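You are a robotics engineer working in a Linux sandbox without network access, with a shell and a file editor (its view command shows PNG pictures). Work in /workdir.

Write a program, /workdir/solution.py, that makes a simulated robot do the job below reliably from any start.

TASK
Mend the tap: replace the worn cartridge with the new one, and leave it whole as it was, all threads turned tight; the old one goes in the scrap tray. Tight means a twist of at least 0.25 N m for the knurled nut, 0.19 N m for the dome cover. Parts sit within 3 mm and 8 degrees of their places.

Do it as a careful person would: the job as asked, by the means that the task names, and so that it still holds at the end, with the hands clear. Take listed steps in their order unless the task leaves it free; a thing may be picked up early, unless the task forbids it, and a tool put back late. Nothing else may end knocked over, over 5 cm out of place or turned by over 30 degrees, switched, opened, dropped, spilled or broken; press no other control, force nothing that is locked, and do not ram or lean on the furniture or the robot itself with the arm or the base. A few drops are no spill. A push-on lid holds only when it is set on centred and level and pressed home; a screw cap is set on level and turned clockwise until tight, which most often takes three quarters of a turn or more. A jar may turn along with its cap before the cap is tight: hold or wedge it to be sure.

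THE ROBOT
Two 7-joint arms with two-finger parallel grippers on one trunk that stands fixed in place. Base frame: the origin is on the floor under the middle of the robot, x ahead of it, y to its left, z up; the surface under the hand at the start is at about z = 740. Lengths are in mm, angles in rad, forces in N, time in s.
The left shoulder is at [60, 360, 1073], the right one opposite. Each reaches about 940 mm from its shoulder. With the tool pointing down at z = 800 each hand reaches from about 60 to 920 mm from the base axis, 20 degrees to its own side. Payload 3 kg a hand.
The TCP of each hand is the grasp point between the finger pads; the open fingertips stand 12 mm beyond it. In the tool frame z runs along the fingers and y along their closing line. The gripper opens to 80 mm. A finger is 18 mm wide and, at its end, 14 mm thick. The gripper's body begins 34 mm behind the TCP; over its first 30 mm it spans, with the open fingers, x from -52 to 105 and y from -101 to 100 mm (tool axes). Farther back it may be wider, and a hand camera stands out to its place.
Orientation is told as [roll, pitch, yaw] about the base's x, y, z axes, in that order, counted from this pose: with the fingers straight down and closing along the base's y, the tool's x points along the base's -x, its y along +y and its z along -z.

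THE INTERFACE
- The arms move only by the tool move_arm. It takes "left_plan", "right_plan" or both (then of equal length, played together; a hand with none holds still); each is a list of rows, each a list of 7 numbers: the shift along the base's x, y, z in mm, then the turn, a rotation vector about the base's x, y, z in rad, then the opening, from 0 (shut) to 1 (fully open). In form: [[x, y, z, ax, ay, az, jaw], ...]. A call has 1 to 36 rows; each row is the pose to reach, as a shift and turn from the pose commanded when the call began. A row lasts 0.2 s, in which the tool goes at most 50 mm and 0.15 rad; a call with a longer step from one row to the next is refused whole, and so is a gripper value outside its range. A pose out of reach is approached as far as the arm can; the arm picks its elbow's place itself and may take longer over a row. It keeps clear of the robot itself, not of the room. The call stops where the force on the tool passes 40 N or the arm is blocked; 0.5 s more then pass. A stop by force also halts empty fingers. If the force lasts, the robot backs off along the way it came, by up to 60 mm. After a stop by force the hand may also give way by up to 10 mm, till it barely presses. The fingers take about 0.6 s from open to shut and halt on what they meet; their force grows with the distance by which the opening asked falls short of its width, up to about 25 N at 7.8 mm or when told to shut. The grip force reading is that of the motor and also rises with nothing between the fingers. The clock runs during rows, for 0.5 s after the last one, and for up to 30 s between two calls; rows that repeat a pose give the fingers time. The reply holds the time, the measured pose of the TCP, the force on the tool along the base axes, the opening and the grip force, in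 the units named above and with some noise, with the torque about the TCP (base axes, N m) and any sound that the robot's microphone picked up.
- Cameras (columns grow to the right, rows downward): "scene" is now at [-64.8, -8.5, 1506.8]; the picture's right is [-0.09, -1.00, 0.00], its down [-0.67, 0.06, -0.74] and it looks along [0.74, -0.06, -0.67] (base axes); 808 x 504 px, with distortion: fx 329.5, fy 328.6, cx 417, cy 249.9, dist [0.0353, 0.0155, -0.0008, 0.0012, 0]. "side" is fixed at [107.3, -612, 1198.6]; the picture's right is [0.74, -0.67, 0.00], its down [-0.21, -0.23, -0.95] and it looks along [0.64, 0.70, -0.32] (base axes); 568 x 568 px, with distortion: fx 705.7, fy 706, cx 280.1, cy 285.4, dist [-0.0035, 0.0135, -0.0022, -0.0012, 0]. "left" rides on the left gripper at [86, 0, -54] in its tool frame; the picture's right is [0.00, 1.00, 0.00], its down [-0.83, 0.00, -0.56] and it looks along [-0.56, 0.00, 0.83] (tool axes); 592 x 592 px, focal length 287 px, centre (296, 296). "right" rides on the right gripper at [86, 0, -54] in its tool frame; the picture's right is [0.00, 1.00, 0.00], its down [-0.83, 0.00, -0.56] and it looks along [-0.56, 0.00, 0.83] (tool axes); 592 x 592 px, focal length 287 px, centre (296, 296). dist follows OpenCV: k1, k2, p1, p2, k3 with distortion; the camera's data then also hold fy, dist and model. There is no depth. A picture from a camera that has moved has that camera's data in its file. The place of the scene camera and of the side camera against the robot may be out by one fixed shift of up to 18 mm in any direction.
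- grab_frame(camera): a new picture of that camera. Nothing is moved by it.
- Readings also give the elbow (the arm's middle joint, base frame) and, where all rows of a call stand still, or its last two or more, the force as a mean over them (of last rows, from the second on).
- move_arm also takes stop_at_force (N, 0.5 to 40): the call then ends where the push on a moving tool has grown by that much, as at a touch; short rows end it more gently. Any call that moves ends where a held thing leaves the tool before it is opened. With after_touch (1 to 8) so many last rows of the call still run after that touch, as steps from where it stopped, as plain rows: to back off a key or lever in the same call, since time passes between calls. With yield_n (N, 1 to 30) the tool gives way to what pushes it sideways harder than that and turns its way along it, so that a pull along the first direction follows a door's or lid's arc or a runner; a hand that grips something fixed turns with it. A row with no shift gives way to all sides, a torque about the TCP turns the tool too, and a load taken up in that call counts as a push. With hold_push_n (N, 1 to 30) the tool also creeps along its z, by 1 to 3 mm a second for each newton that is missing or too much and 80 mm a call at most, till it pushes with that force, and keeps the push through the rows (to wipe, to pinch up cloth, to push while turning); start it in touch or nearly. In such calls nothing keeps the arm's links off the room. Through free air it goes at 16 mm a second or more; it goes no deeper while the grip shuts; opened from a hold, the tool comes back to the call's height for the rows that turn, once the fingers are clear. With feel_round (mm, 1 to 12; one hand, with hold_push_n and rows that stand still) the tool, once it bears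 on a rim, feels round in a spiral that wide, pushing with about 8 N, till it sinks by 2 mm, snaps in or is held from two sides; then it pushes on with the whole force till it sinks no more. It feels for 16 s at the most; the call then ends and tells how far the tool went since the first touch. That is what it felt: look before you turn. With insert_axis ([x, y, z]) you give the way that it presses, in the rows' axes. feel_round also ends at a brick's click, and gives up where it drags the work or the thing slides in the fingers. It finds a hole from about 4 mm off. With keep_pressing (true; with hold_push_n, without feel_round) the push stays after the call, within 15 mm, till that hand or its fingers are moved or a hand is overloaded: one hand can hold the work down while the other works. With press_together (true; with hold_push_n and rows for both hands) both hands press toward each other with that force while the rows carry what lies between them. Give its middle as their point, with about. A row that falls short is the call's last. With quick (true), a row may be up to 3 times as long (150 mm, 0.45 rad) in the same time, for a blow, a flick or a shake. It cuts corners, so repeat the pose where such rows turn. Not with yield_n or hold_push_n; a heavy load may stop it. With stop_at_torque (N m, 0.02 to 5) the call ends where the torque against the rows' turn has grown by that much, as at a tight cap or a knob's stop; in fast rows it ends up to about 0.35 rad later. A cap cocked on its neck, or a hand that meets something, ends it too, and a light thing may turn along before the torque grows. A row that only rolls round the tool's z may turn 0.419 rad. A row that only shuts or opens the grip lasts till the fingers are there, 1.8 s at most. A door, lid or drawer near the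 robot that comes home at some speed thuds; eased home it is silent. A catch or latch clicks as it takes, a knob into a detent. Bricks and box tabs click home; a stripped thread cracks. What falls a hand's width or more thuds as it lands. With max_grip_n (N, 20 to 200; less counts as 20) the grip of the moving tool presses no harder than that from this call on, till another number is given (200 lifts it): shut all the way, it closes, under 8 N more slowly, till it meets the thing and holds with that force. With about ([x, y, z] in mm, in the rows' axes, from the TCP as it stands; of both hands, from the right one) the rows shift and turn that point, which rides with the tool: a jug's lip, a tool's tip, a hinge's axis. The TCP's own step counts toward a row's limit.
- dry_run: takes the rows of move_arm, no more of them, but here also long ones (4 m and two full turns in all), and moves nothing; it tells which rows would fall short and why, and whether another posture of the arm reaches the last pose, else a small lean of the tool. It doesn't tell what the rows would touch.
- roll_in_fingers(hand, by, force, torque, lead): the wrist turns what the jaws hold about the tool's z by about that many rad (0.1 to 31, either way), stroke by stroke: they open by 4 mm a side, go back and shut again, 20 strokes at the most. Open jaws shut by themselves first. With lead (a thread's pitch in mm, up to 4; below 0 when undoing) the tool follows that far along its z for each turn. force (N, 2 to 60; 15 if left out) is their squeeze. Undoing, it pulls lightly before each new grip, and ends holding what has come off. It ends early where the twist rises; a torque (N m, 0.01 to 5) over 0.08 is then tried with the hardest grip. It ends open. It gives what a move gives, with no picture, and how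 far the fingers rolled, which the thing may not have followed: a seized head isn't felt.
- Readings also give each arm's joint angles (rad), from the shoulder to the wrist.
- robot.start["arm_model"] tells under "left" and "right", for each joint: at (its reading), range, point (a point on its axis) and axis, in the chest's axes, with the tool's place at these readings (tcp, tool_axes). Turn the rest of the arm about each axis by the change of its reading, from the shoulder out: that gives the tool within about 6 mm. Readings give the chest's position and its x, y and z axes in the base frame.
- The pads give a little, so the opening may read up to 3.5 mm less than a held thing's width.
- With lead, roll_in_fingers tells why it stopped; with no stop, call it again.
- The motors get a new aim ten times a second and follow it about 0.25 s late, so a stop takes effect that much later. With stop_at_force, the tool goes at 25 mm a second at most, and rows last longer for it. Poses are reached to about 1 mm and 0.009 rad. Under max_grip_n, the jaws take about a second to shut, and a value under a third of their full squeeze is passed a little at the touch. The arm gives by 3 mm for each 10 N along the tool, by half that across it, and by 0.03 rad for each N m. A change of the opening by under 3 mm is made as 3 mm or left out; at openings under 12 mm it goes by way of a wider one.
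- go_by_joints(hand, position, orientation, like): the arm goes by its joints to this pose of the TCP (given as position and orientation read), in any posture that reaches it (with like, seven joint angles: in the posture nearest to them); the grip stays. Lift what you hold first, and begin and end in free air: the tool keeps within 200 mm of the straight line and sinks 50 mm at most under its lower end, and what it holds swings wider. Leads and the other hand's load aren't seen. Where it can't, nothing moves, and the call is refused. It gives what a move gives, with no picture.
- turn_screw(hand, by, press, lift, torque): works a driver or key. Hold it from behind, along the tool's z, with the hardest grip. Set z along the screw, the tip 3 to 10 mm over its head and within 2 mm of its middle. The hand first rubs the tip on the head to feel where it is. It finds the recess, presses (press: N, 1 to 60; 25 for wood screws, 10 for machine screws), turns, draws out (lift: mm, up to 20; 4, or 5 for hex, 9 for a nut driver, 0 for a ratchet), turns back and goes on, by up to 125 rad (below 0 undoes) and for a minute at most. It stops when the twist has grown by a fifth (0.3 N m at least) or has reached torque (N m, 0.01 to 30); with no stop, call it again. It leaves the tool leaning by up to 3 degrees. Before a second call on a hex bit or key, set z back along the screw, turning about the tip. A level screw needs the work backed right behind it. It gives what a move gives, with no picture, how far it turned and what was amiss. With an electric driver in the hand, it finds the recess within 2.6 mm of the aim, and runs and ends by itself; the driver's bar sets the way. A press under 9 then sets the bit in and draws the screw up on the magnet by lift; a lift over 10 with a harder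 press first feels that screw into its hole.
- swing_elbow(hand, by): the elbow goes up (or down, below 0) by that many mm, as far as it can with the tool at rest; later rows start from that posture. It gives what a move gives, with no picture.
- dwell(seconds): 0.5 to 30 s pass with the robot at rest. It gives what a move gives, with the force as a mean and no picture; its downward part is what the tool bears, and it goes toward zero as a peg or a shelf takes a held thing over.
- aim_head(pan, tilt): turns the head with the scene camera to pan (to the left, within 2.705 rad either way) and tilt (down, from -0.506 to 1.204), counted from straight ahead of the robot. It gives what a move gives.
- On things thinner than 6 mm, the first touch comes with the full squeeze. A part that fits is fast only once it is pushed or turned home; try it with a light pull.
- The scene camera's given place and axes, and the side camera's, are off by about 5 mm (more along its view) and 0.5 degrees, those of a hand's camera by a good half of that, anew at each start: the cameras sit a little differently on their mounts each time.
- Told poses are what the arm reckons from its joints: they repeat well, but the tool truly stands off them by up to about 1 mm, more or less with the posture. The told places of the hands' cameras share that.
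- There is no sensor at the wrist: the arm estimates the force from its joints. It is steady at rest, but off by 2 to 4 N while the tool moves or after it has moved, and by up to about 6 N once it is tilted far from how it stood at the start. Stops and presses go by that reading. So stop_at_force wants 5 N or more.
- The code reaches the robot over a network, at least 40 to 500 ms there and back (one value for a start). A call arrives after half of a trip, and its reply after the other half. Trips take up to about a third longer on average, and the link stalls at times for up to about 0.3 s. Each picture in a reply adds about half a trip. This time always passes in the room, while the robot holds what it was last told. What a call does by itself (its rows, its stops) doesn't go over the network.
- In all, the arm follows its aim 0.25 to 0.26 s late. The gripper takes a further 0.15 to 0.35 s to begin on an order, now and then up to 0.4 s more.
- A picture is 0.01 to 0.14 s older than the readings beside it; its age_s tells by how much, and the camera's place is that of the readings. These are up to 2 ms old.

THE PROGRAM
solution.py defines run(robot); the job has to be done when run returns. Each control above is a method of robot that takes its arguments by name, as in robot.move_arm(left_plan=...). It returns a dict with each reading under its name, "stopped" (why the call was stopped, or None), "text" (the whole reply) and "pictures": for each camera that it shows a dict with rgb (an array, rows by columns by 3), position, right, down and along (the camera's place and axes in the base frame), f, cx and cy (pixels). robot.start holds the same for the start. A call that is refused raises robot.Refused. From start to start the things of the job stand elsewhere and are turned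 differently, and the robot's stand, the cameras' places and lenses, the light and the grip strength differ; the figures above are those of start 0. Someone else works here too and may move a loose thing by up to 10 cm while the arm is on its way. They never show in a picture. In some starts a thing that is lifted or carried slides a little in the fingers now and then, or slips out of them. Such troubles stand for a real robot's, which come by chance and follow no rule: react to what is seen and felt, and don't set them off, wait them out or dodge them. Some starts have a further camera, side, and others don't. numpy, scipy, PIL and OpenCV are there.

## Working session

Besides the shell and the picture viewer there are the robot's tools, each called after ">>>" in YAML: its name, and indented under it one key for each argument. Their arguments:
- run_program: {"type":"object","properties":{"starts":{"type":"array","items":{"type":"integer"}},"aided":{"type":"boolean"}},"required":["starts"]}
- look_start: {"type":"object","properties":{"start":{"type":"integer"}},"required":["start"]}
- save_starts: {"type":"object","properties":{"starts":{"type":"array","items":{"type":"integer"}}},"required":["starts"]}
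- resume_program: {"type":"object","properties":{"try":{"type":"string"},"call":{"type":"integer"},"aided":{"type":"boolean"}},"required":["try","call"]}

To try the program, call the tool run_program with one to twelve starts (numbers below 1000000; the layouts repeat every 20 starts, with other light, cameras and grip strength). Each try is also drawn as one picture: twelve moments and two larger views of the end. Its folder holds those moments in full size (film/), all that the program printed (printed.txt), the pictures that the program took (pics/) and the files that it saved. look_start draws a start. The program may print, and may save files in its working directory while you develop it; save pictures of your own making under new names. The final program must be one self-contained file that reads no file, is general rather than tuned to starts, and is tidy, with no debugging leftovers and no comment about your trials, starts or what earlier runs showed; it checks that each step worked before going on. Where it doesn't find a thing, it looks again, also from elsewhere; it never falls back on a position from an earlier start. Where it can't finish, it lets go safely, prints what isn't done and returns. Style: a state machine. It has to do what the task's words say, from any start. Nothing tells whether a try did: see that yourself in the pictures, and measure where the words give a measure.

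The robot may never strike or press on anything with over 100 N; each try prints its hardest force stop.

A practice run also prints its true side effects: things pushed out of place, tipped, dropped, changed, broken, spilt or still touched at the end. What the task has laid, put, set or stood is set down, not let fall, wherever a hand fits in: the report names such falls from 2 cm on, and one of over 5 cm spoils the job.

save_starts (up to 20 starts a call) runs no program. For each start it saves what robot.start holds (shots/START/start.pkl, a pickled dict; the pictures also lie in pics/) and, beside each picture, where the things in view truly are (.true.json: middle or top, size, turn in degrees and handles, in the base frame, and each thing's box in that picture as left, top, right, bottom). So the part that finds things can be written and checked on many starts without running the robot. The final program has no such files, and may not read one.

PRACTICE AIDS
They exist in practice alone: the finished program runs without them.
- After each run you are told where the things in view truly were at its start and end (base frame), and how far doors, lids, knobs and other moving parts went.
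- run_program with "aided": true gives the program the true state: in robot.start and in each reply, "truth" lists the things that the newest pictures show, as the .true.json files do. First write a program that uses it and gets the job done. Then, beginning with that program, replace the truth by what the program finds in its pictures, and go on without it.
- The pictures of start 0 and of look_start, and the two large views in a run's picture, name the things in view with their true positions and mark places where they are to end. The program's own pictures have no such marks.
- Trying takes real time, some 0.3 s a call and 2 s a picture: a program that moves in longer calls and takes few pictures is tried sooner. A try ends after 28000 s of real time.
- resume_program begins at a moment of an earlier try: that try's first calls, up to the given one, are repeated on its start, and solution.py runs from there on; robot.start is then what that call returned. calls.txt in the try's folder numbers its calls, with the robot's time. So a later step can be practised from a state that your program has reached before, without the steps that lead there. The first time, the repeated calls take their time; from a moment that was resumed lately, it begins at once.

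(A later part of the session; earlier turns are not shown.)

View /workdir/v/scenes0.png

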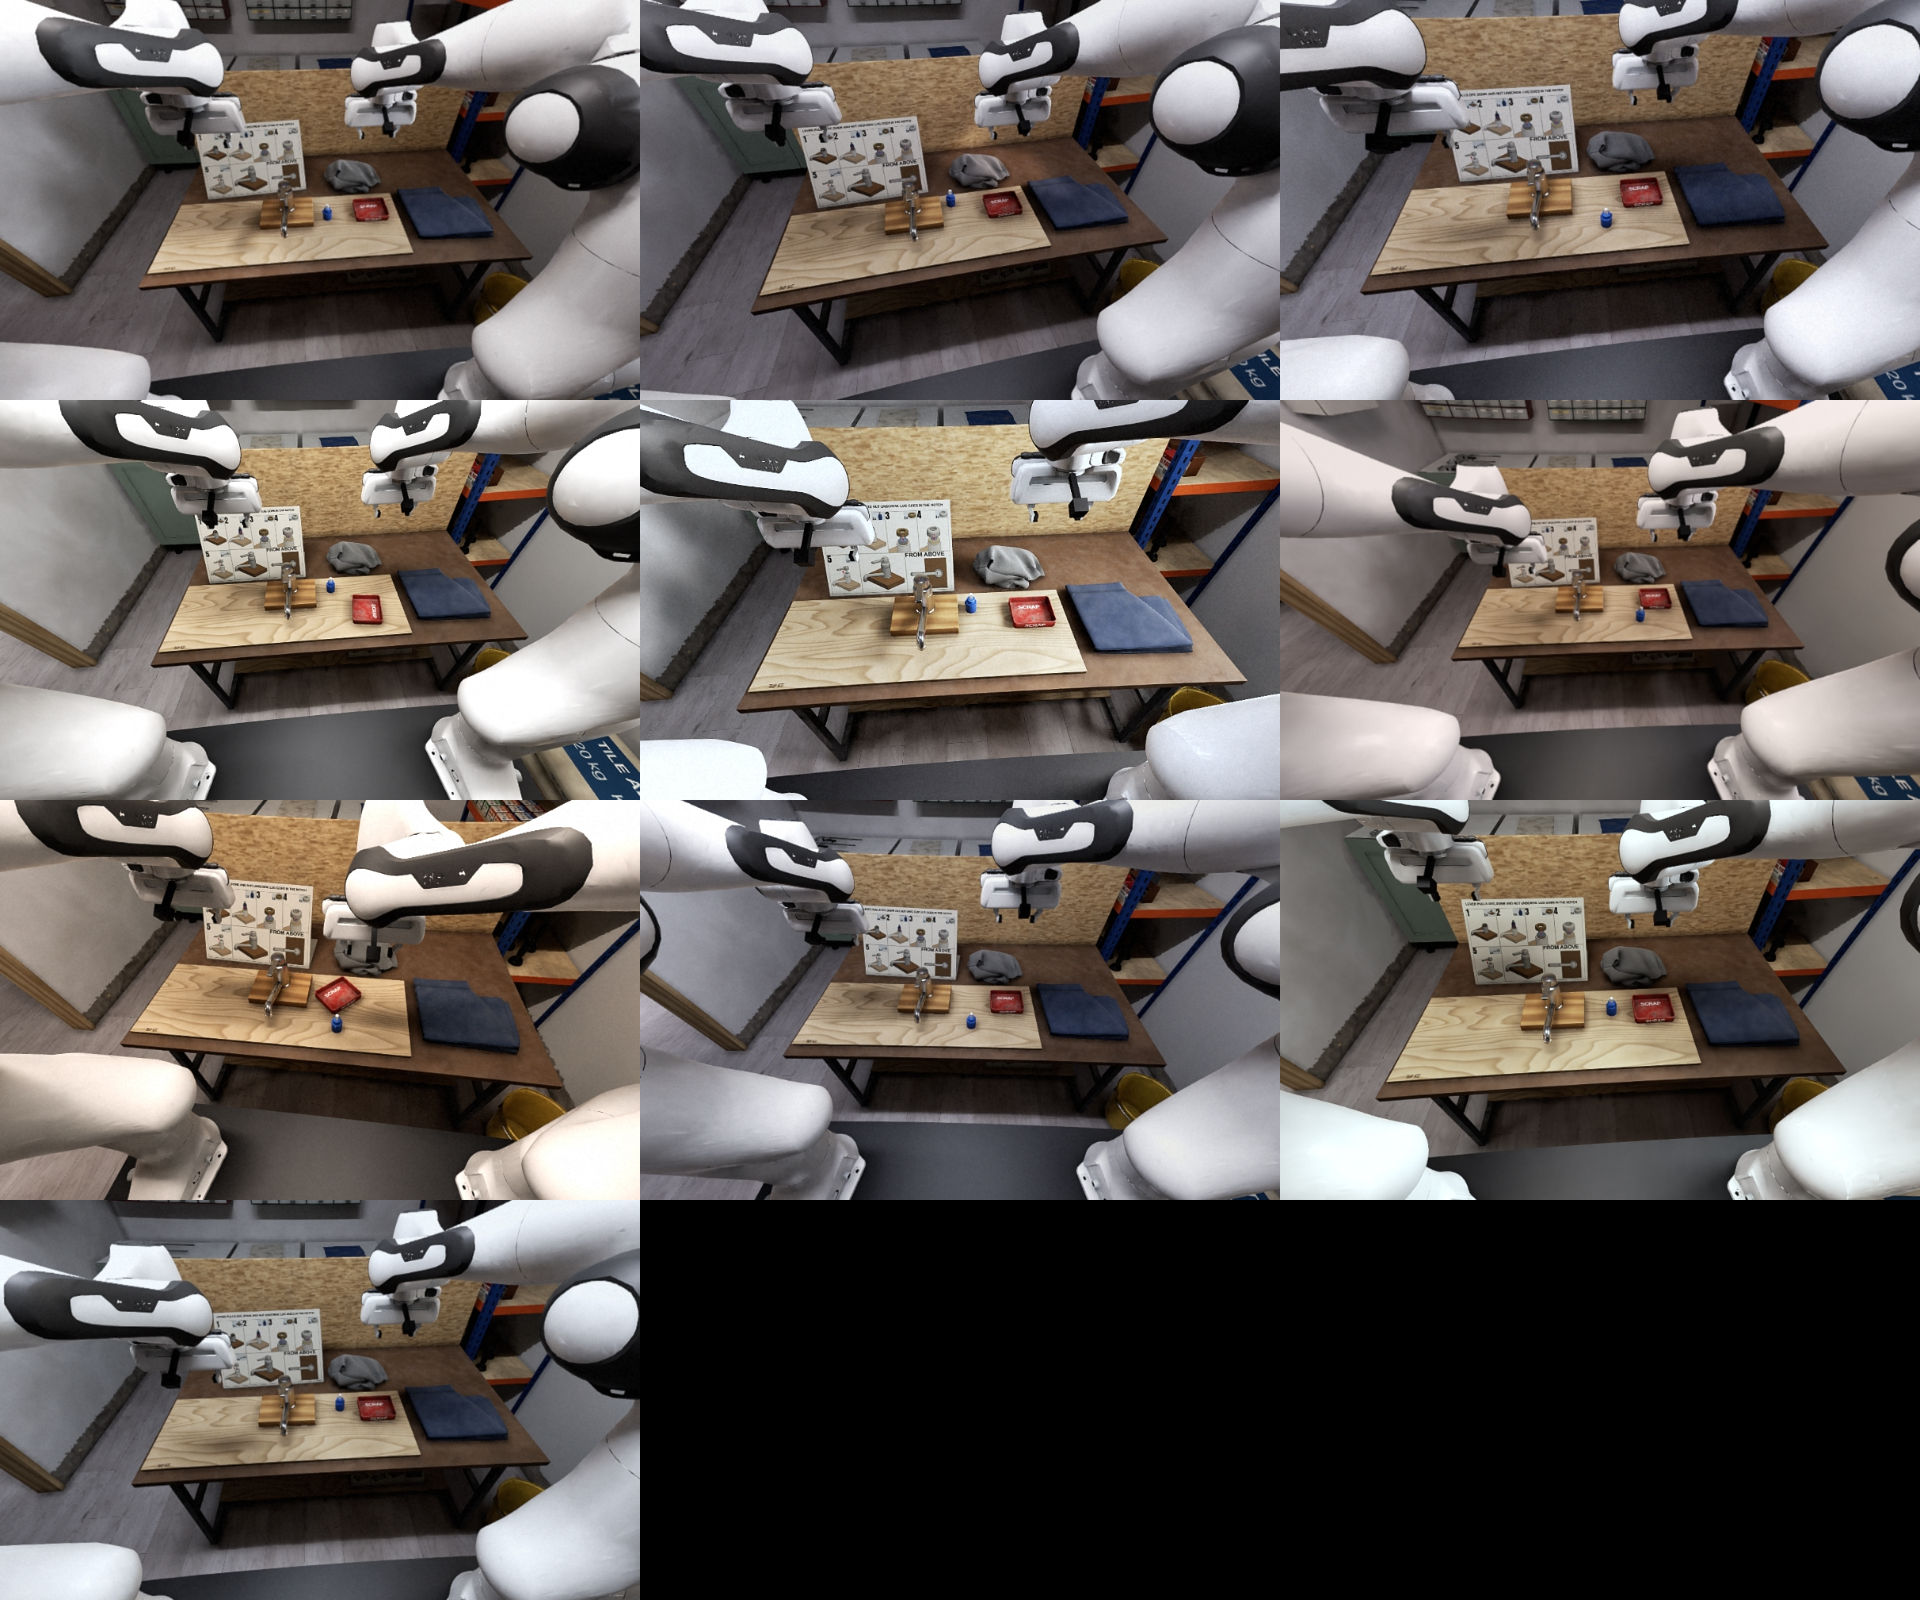

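View /workdir/v/scenes1.png

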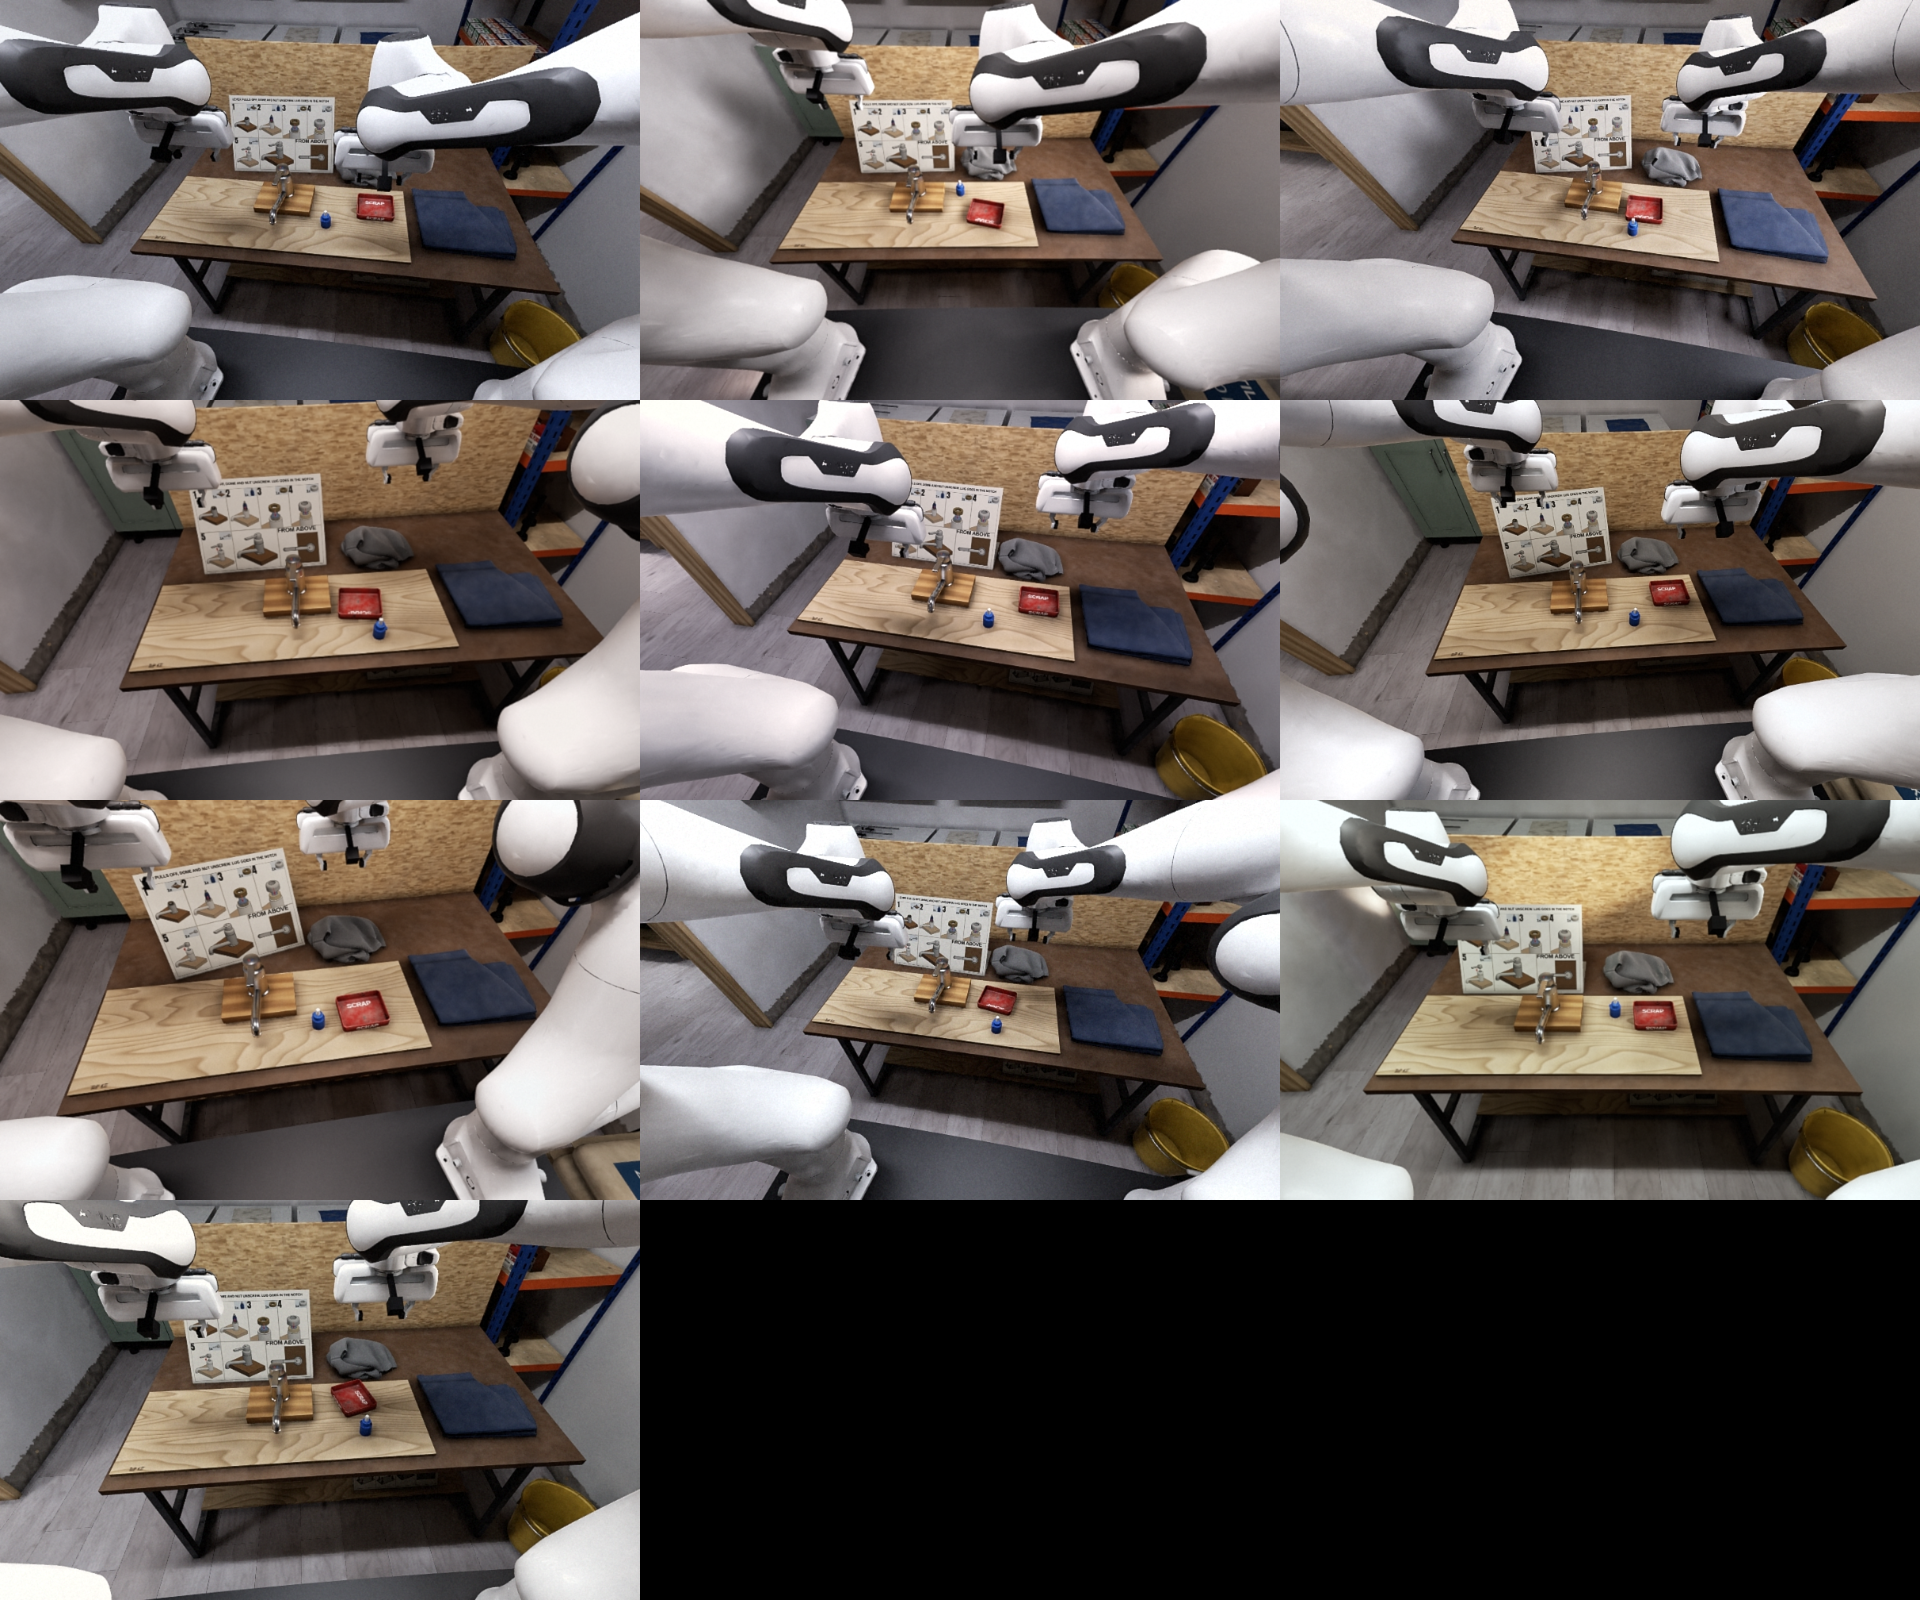

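```bash
cd /workdir; mkdir -p dev; cat > dev/base.py <<'E'
import numpy as np, cv2, pickle, json
from scipy.spatial.transform import Rotation as Rot
R0 = np.diag([-1.0, 1.0, -1.0])
def rmat(rpy): return Rot.from_euler('xyz', rpy).as_matrix()
class Arm:
    def __init__(s, robot, hand):
        s.r, s.h = robot, hand
        st = robot.start
        s.p = np.array(st[hand+'_position'], float)
        s.R = rmat(st[hand+'_orientation'])
        s.jaw = min(1.0, st[hand+'_opening']/80)
        s.last = st
    def show(s, tag, r):
        h=s.h
        print(tag, 't',r['time_s'], r[h+'_position'], r[h+'_orientation'], 'F', r[h+'_force'], 'M', r[h+'_moment'], 'op', r[h+'_opening'], r[h+'_grasp_force'], 'j7', r[h+'_joint angles'][6], 'STOP' if r['stopped'] else '', r['stopped'] or '')
        extra=[l for l in r['text'].split('\n') if not l.startswith(('left_','right_','time_s','chest','head pan'))]
        if extra: print('     ', extra)
    def sync(s):
        s.p = np.array(s.last[s.h+'_position'], float); s.R = rmat(s.last[s.h+'_orientation'])
    def go(s, p=None, rpy=None, jaw=None, step=40, rstep=0.14, hold=0, tag='go', **kw):
        p = s.p if p is None else np.array(p, float)
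        R = s.R if rpy is None else rmat(rpy)
        if jaw is not None: s.jaw = jaw
        d = p - s.p; w = Rot.from_matrix(R @ s.R.T).as_rotvec()
        n = max(1, int(np.ceil(max(np.linalg.norm(d)/step, np.linalg.norm(w)/rstep))))
        rows = [[*(d*k/n), *(w*k/n), s.jaw] for k in range(1, n+1)]
        rows += [rows[-1]]*hold
        r = s.r.move_arm(**{s.h+'_plan': [[float(v) for v in row] for row in rows]}, **kw)
        s.last = r; s.show(tag, r)
        s.p, s.R = p, R
        if r['stopped']: s.sync()
        return r
    def call(s, name, **kw):
        r = getattr(s.r, name)(**kw); s.last = r; s.show(name, r); s.sync(); return r
N=[0]
def snap(robot, cam, name):
    r = robot.grab_frame(camera=cam)
    p = r['pictures'][cam]
    cv2.imwrite(name+'.png', p['rgb'][:, :, ::-1])
    pickle.dump({'pic':p,'truth':r.get('truth')}, open(name+'.pkl','wb'))
    return r
def truth(r):
    t = r.get('truth')
    return t
E
cat > dev/e1.py <<'E'
def run(robot):
    print(robot.start.keys()); print(robot.start.get('truth'))
    print([a for a in dir(robot) if not a.startswith('_')])
    L, R = Arm(robot,'left'), Arm(robot,'right')
    r = L.go([700,200,1000],[0,-0.5,0]); print(r.keys(), list(r.get('pictures',{}))); print(r['text'])
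    snap(robot,'left','a_leaflet')
    L.go([720,95,1000],[0,0,0]); snap(robot,'left','a_tap1')
    L.go([690,95,950],[0,0,0]); snap(robot,'left','a_tap2')
    L.go([690,95,950],[0,0,-1.57]); snap(robot,'left','a_tap3')
    L.go([690,120,950],[0,0,-1.57]); 
    L.go([690,150,900],[0,0,-1.57]); r=snap(robot,'left','a_tap4'); print(r.keys()); print(r['text']); print(r.get('truth'))
    L.go([690,150,1000],[0,0,-1.57]); 
    L.go([600,350,1100],[0,0,0]); 
    R.go([652,-59,900],[0,0,0]); snap(robot,'right','a_c1')
    R.go([652,-59,850],[0,0,0]); snap(robot,'right','a_c2')
    R.go([652,-59,850],[0,0,1.4]); snap(robot,'right','a_c3')
    R.go([652,-59,1000],[0,0,0]); 
E
cat dev/base.py dev/e1.py > solution.py
```

```text
(no output)
```

>>> run_program:
  starts: [0]
  aided: true

```text
start 0: the program ran to its end; ended at 33 s after 20 calls; force stops 0; side effects: none; picture: runs/002_start0/film.png
truly, at the start (base frame, mm): new cartridge middle [652.0, -59.0, 788.0], turned 171.0 degrees; dome cover middle [690.0, 95.0, 869.0], turned -90.0 degrees; mixer lever middle [651.0, 95.0, 902.0], turned -90.0 degrees; scrap top [670.0, -235.0, 756.0], turned -90.0 degrees; scrap tray middle [670.0, -235.0, 766.0], turned -90.0 degrees; grey work shorts middle [899.0, -179.0, 773.0], its own corners (two of the hem, then the upper outer ends) [[853.0, -169.0, 741.0], [862.0, -298.0, 741.0], [966.0, -298.0, 746.0], [992.0, -149.0, 742.0]], the middle of its top edge [919.0, -255.0, 741.0], 18% lying open; old mixer tap middle [626.0, 95.0, 810.0], turned -90.0 degrees; tap kit board middle [620.0, 95.0, 746.0], turned -90.0 degrees
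truly, at the end (base frame, mm): new cartridge middle [652.0, -59.0, 788.0], turned 171.0 degrees; dome cover middle [690.0, 95.0, 869.0], turned -90.0 degrees; mixer lever middle [651.0, 95.0, 902.0], turned -90.0 degrees; scrap top [670.0, -235.0, 756.0], turned -90.0 degrees; old mixer tap middle [626.0, 95.0, 810.0], turned -90.0 degrees; scrap tray middle [670.0, -235.0, 766.0], turned -90.0 degrees; tap kit board middle [620.0, 95.0, 746.0], turned -90.0 degrees; grey work shorts middle [899.0, -179.0, 773.0], its own corners (two of the hem, then the upper outer ends) [[853.0, -169.0, 741.0], [862.0, -298.0, 741.0], [966.0, -298.0, 746.0], [992.0, -149.0, 742.0]], the middle of its top edge [919.0, -255.0, 741.0], 18% lying open; tap leaflet middle [927.0, 237.0, 873.0], turned -85.0 degrees
ilt': 0, 'foot_top_z': [752.0, 824.0]}, {'name': 'dome cover', 'centre': [690.0, 95.0, 869.0], 'size': [55.0, 55.0, 25.0], 'yaw': -90.0, 'tilt': 0, 'foot_top_z': [856.0, 881.0]}, {'name': 'mixer lever', 'centre': [651.0, 95.0, 902.0], 'size': [44.0, 123.0, 34.0], 'yaw': -90.0, 'tilt': 0, 'foot_top_z': [885.0, 919.0]}, {'name': 'scrap', 'top': [670.0, -235.0, 756.0], 'size': [124.0, 104.0], 'yaw': -90.0}, {'name': 'old mixer tap', 'centre': [626.0, 95.0, 810.0], 'size': [200.0, 238.0, 116.0], 'yaw': -90.0, 'tilt': 0, 'foot_top_z': [752.0, 868.0]}, {'name': 'tap kit board', 'centre': [620.0, 95.0, 746.0], 'size': [880.0, 320.0, 12.0], 'yaw': -90.0, 'tilt': 0, 'foot_top_z': [740.0, 752.0]}, {'name': 'tap leaflet', 'centre': [927.0, 237.0, 873.0], 'size': [420.0, 193.0, 265.0], 'yaw': -85.0, 'tilt': 0, 'foot_top_z': [740.0, 1005.0]}, {'name': 'scrap tray', 'centre': [670.0, -235.0, 766.0], 'size': [130.0, 110.0, 28.0], 'yaw': -90.0, 'tilt': 0, 'foot_top_z': [752.0, 780.0]}, {'name':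 'grey work shorts', 'centre': [899.0, -179.0, 773.0], 'corners': [[980.0, -303.0, 743.0], [954.0, -74.0, 741.0], [806.0, -105.0, 774.0], [861.0, -328.0, 742.0]], 'top_z': 855.0, 'own_corners': [[853.0, -169.0, 741.0], [862.0, -298.0, 741.0], [966.0, -298.0, 746.0], [992.0, -149.0, 742.0]], 'lies_open': 0.18, 'neck': [919.0, -255.0, 741.0]}]
go t 18.0 [689.9, 149.6, 1000.1] [0.002, 0.003, -1.571] F [0.4, -0.1, 0.0] M [-0.24, -0.08, -0.1] op 79.9 0.1 j7 -1.105  
      ["left joints allow a turn about the tool's z of: [2.793, -3.316]"]
go t 21.4 [599.8, 350.3, 1099.7] [-0.004, 0.002, 0.003] F [0.6, -0.8, 0.3] M [-0.27, 0.01, 0.09] op 79.9 0.2 j7 0.01  
      ["left joints allow a turn about the tool's z of: [3.665, -1.92]"]
go t 23.8 [652.0, -58.9, 899.8] [-0.002, 0.0, 0.0] F [-2.2, -1.6, -0.1] M [0.15, -0.21, 0.16] op 79.9 0.0 j7 0.532  
      ["right joints allow a turn about the tool's z of: [2.094, -4.538]"]
go t 25.9 [652.0, -58.8, 849.9] [0.0, 0.0, -0.001] F [-2.3, -1.8, -1.4] M [0.23, -0.32, 0.19] op 79.9 0.1 j7 0.538  
      ["right joints allow a turn about the tool's z of: [2.094, -4.712]"]
go t 29.5 [651.8, -58.7, 849.7] [-0.002, -0.003, 1.401] F [-1.8, -1.4, -1.7] M [0.25, -0.1, 0.1] op 79.9 0.1 j7 -0.73  
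      ["right joints allow a turn about the tool's z of: [3.491, -3.316]"]
go t 33.2 [652.5, -59.5, 999.9] [0.002, 0.005, -0.007] F [-1.5, -0.4, -0.2] M [0.15, -0.13, 0.15] op 79.9 0.0 j7 0.529  
      ["right joints allow a turn about the tool's z of: [1.571, -4.538]"]
```

```bash
cd /workdir; ls -R runs/002_start0; cut -c1-400 runs/002_start0/printed.txt | head -60; cat runs/002_start0/calls.txt
```

```text
runs/002_start0:
a_c1.pkl
a_c1.png
a_c2.pkl
a_c2.png
a_c3.pkl
a_c3.png
a_leaflet.pkl
a_leaflet.png
a_tap1.pkl
a_tap1.png
a_tap2.pkl
a_tap2.png
a_tap3.pkl
a_tap3.png
a_tap4.pkl
a_tap4.png
calls.txt
film
film.png
pics
printed.txt
solution.py

runs/002_start0/film:
00_0s.png
01_5s.png
02_5s.png
03_12s.png
04_12s.png
05_18s.png
06_18s.png
07_24s.png
08_24s.png
09_30s.png
10_30s.png
11_33s.png

runs/002_start0/pics:
000_left.json
000_left.png
000_right.json
000_right.png
000_scene.json
000_scene.png
000_side.json
000_side.png
002_left.json
002_left.png
005_left.json
005_left.png
007_left.json
007_left.png
010_left.json
010_left.png
013_left.json
013_left.png
019_right.json
019_right.png
021_right.json
021_right.png
024_right.json
024_right.png
dict_keys(['stopped', 'text', 'time_s', 'left_position', 'left_orientation', 'left_force', 'left_moment', 'left_opening', 'left_grasp_force', 'left_joint angles', 'left_elbow', 'right_position', 'right_orientation', 'right_force', 'right_moment', 'right_opening', 'right_grasp_force', 'right_joint angles', 'right_elbow', 'chest position', 'chest axes', 'head pan, tilt', 'truth', 'pictures', 'arm_mo
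[{'name': 'new cartridge', 'centre': [652.0, -59.0, 788.0], 'size': [35.0, 38.0, 72.0], 'yaw': 171.0, 'tilt': 0, 'foot_top_z': [752.0, 824.0]}, {'name': 'dome cover', 'centre': [690.0, 95.0, 869.0], 'size': [55.0, 55.0, 25.0], 'yaw': -90.0, 'tilt': 0, 'foot_top_z': [856.0, 881.0]}, {'name': 'mixer lever', 'centre': [651.0, 95.0, 902.0], 'size': [44.0, 123.0, 34.0], 'yaw': -90.0, 'tilt': 0, 'foot_t
['Refused', 'start']
go t 2.1 [699.9, 199.6, 1000.0] [0.005, -0.497, -0.002] F [-0.9, 0.0, 0.3] M [-0.09, 0.06, 0.14] op 79.9 0.1 j7 0.588  
      ["left joints allow a turn about the tool's z of: [4.538, -2.443]"]
dict_keys(['stopped', 'text', 'time_s', 'left_position', 'left_orientation', 'left_force', 'left_moment', 'left_opening', 'left_grasp_force', 'left_joint angles', 'left_elbow', 'right_position', 'right_orientation', 'right_force', 'right_moment', 'right_opening', 'right_grasp_force', 'right_joint angles', 'right_elbow', "left joints allow a turn about the tool's z of", 'chest position', 'chest axe
time_s: 2.1
left_position: [699.9, 199.6, 1000.0]
left_orientation: [0.005, -0.497, -0.002]
left_force: [-0.9, 0.0, 0.3]
left_moment: [-0.09, 0.06, 0.14]
left_opening: 79.9
left_grasp_force: 0.1
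left_joint angles: [0.164, 0.251, 0.072, 2.1, -0.412, 0.33, 0.588]
left_elbow: [215.0, 328.0, 1359.1]
right_position: [649.1, -215.0, 1112.0]
right_orientation: [0.0, 0.0, 0.0]
right_force: [-0.4, 0.5, -1.4]
right_moment: [0.02, -0.02, 0.09]
right_opening: 79.9
right_grasp_force: 0.0
right_joint angles: [0.164, 0.152, 0.082, 1.768, -0.014, 1.222, 0.251]
right_elbow: [186.0, -331.9, 1373.1]
left joints allow a turn about the tool's z of: [4.538, -2.443]
chest position: [0.1, 0.1, 1073.0]
chest axes: [[1.0, -0.0001, -0.0001], [0.0001, 1.0, 0.0], [0.0001, 0.0, 1.0]]
head pan, tilt: [-0.086, 0.735]
go t 5.4 [720.2, 95.8, 1000.0] [0.003, -0.002, 0.002] F [-0.5, -0.2, 1.5] M [-0.13, 0.03, -0.04] op 79.9 0.1 j7 0.454  
      ["left joints allow a turn about the tool's z of: [4.363, -1.745]"]
go t 8.2 [689.8, 94.4, 950.3] [0.003, -0.002, 0.002] F [-0.3, 0.8, 1.1] M [-0.41, -0.03, 0.19] op 79.9 0.1 j7 0.482  
      ["left joints allow a turn about the tool's z of: [4.538, -1.745]"]
go t 12.3 [690.2, 94.5, 950.0] [0.004, 0.003, -1.576] F [-0.2, 0.7, -0.1] M [-0.28, -0.09, 0.01] op 79.9 0.2 j7 -1.0  
      ["left joints allow a turn about the tool's z of: [2.967, -3.316]"]
go t 14.3 [690.3, 119.6, 949.9] [0.004, 0.003, -1.573] F [1.0, -0.7, 0.3] M [-0.03, 0.22, 0.1] op 79.9 0.1 j7 -1.033  
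      ["left joints allow a turn about the tool's z of: [2.967, -3.316]"]
go t 15.7 [689.8, 149.7, 899.7] [0.004, 0.003, -1.573] F [0.3, 0.5, 1.8] M [-0.21, 0.11, 0.06] op 79.9 0.0 j7 -1.056  
      ["left joints allow a turn about the tool's z of: [2.967, -3.84]"]
dict_keys(['stopped', 'text', 'taken', 'truth', 'pictures'])
taken
[{'name': 'new cartridge', 'centre': [652.0, -59.0, 788.0], 'size': [35.0, 38.0, 72.0], 'yaw': 171.0, 'tilt': 0, 'foot_top_z': [752.0, 824.0]}, {'name': 'dome cover', 'centre': [690.0, 95.0, 869.0], 'size': [55.0, 55.0, 25.0], 'yaw': -90.0, 'tilt': 0, 'foot_top_z': [856.0, 881.0]}, {'name': 'mixer lever', 'centre': [651.0, 95.0, 902.0], 'size': [44.0, 123.0, 34.0], 'yaw': -90.0, 'tilt': 0, 'foot_t
go t 18.0 [689.9, 149.6, 1000.1] [0.002, 0.003, -1.571] F [0.4, -0.1, 0.0] M [-0.24, -0.08, -0.1] op 79.9 0.1 j7 -1.105  
      ["left joints allow a turn about the tool's z of: [2.793, -3.316]"]
go t 21.4 [599.8, 350.3, 1099.7] [-0.004, 0.002, 0.003] F [0.6, -0.8, 0.3] M [-0.27, 0.01, 0.09] op 79.9 0.2 j7 0.01  
      ["left joints allow a turn about the tool's z of: [3.665, -1.92]"]
go t 23.8 [652.0, -58.9, 899.8] [-0.002, 0.0, 0.0] F [-2.2, -1.6, -0.1] M [0.15, -0.21, 0.16] op 79.9 0.0 j7 0.532  
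      ["right joints allow a turn about the tool's z of: [2.094, -4.538]"]
go t 25.9 [652.0, -58.8, 849.9] [0.0, 0.0, -0.001] F [-2.3, -1.8, -1.4] M [0.23, -0.32, 0.19] op 79.9 0.1 j7 0.538  
      ["right joints allow a turn about the tool's z of: [2.094, -4.712]"]
go t 29.5 [651.8, -58.7, 849.7] [-0.002, -0.003, 1.401] F [-1.8, -1.4, -1.7] M [0.25, -0.1, 0.1] op 79.9 0.1 j7 -0.73  
      ["right joints allow a turn about the tool's z of: [3.491, -3.316]"]
go t 33.2 [652.5, -59.5, 999.9] [0.002, 0.005, -0.007] F [-1.5, -0.4, -0.2] M [0.15, -0.13, 0.15] op 79.9 0.0 j7 0.529  
      ["right joints allow a turn about the tool's z of: [1.571, -4.538]"]
1 2.1 s move_arm
2 2.6 s grab_frame
3 5.4 s move_arm
4 5.8 s grab_frame
5 8.2 s move_arm
6 8.7 s grab_frame
7 12.3 s move_arm
8 12.8 s grab_frame
9 14.3 s move_arm
10 15.7 s move_arm
11 16.2 s grab_frame
12 18.0 s move_arm
13 21.4 s move_arm
14 23.8 s move_arm
15 24.3 s grab_frame
16 25.9 s move_arm
17 26.3 s grab_frame
18 29.5 s move_arm
19 30.0 s grab_frame
20 33.2 s move_arm
```

```bash
cd /workdir; cat > dev/mont.py <<'E'
import sys,cv2,numpy as np
# usage: mont.py out cols scale [crop x0,y0,x1,y1] files
out=sys.argv[1]; cols=int(sys.argv[2]); sc=float(sys.argv[3]); fs=sys.argv[4:]
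crop=None
if ',' in fs[0]: crop=[int(v) for v in fs[0].split(',')]; fs=fs[1:]
ims=[]
for f in fs:
    i=cv2.imread(f)
    if crop: i=i[crop[1]:crop[3],crop[0]:crop[2]]
    i=cv2.resize(i,None,fx=sc,fy=sc,interpolation=cv2.INTER_CUBIC if sc>1 else cv2.INTER_AREA)
    cv2.putText(i,'/'.join(f.split('/')[-2:])[-34:],(4,14),0,0.45,(0,255,255),1)
    ims.append(i)
h=max(i.shape[0] for i in ims); w=max(i.shape[1] for i in ims)
ims=[cv2.copyMakeBorder(i,0,h-i.shape[0],0,w-i.shape[1],0) for i in ims]
while len(ims)%cols: ims.append(np.zeros((h,w,3),np.uint8))
cv2.imwrite(out,np.vstack([np.hstack(ims[r:r+cols]) for r in range(0,len(ims),cols)]))
E
d=runs/002_start0; python3 -c "
import cv2
i=cv2.imread('$d/a_leaflet.png'); cv2.imwrite('v/leaf.png',cv2.resize(i[::-1,::-1],None,fx=2.2,fy=2.2,interpolation=cv2.INTER_CUBIC))"
python3 dev/mont.py v/m.png 2 1.3 $d/a_tap?.png; python3 dev/mont.py v/m2.png 3 2 150,150,450,500 $d/a_c?.png
```

```text
(no output)
```

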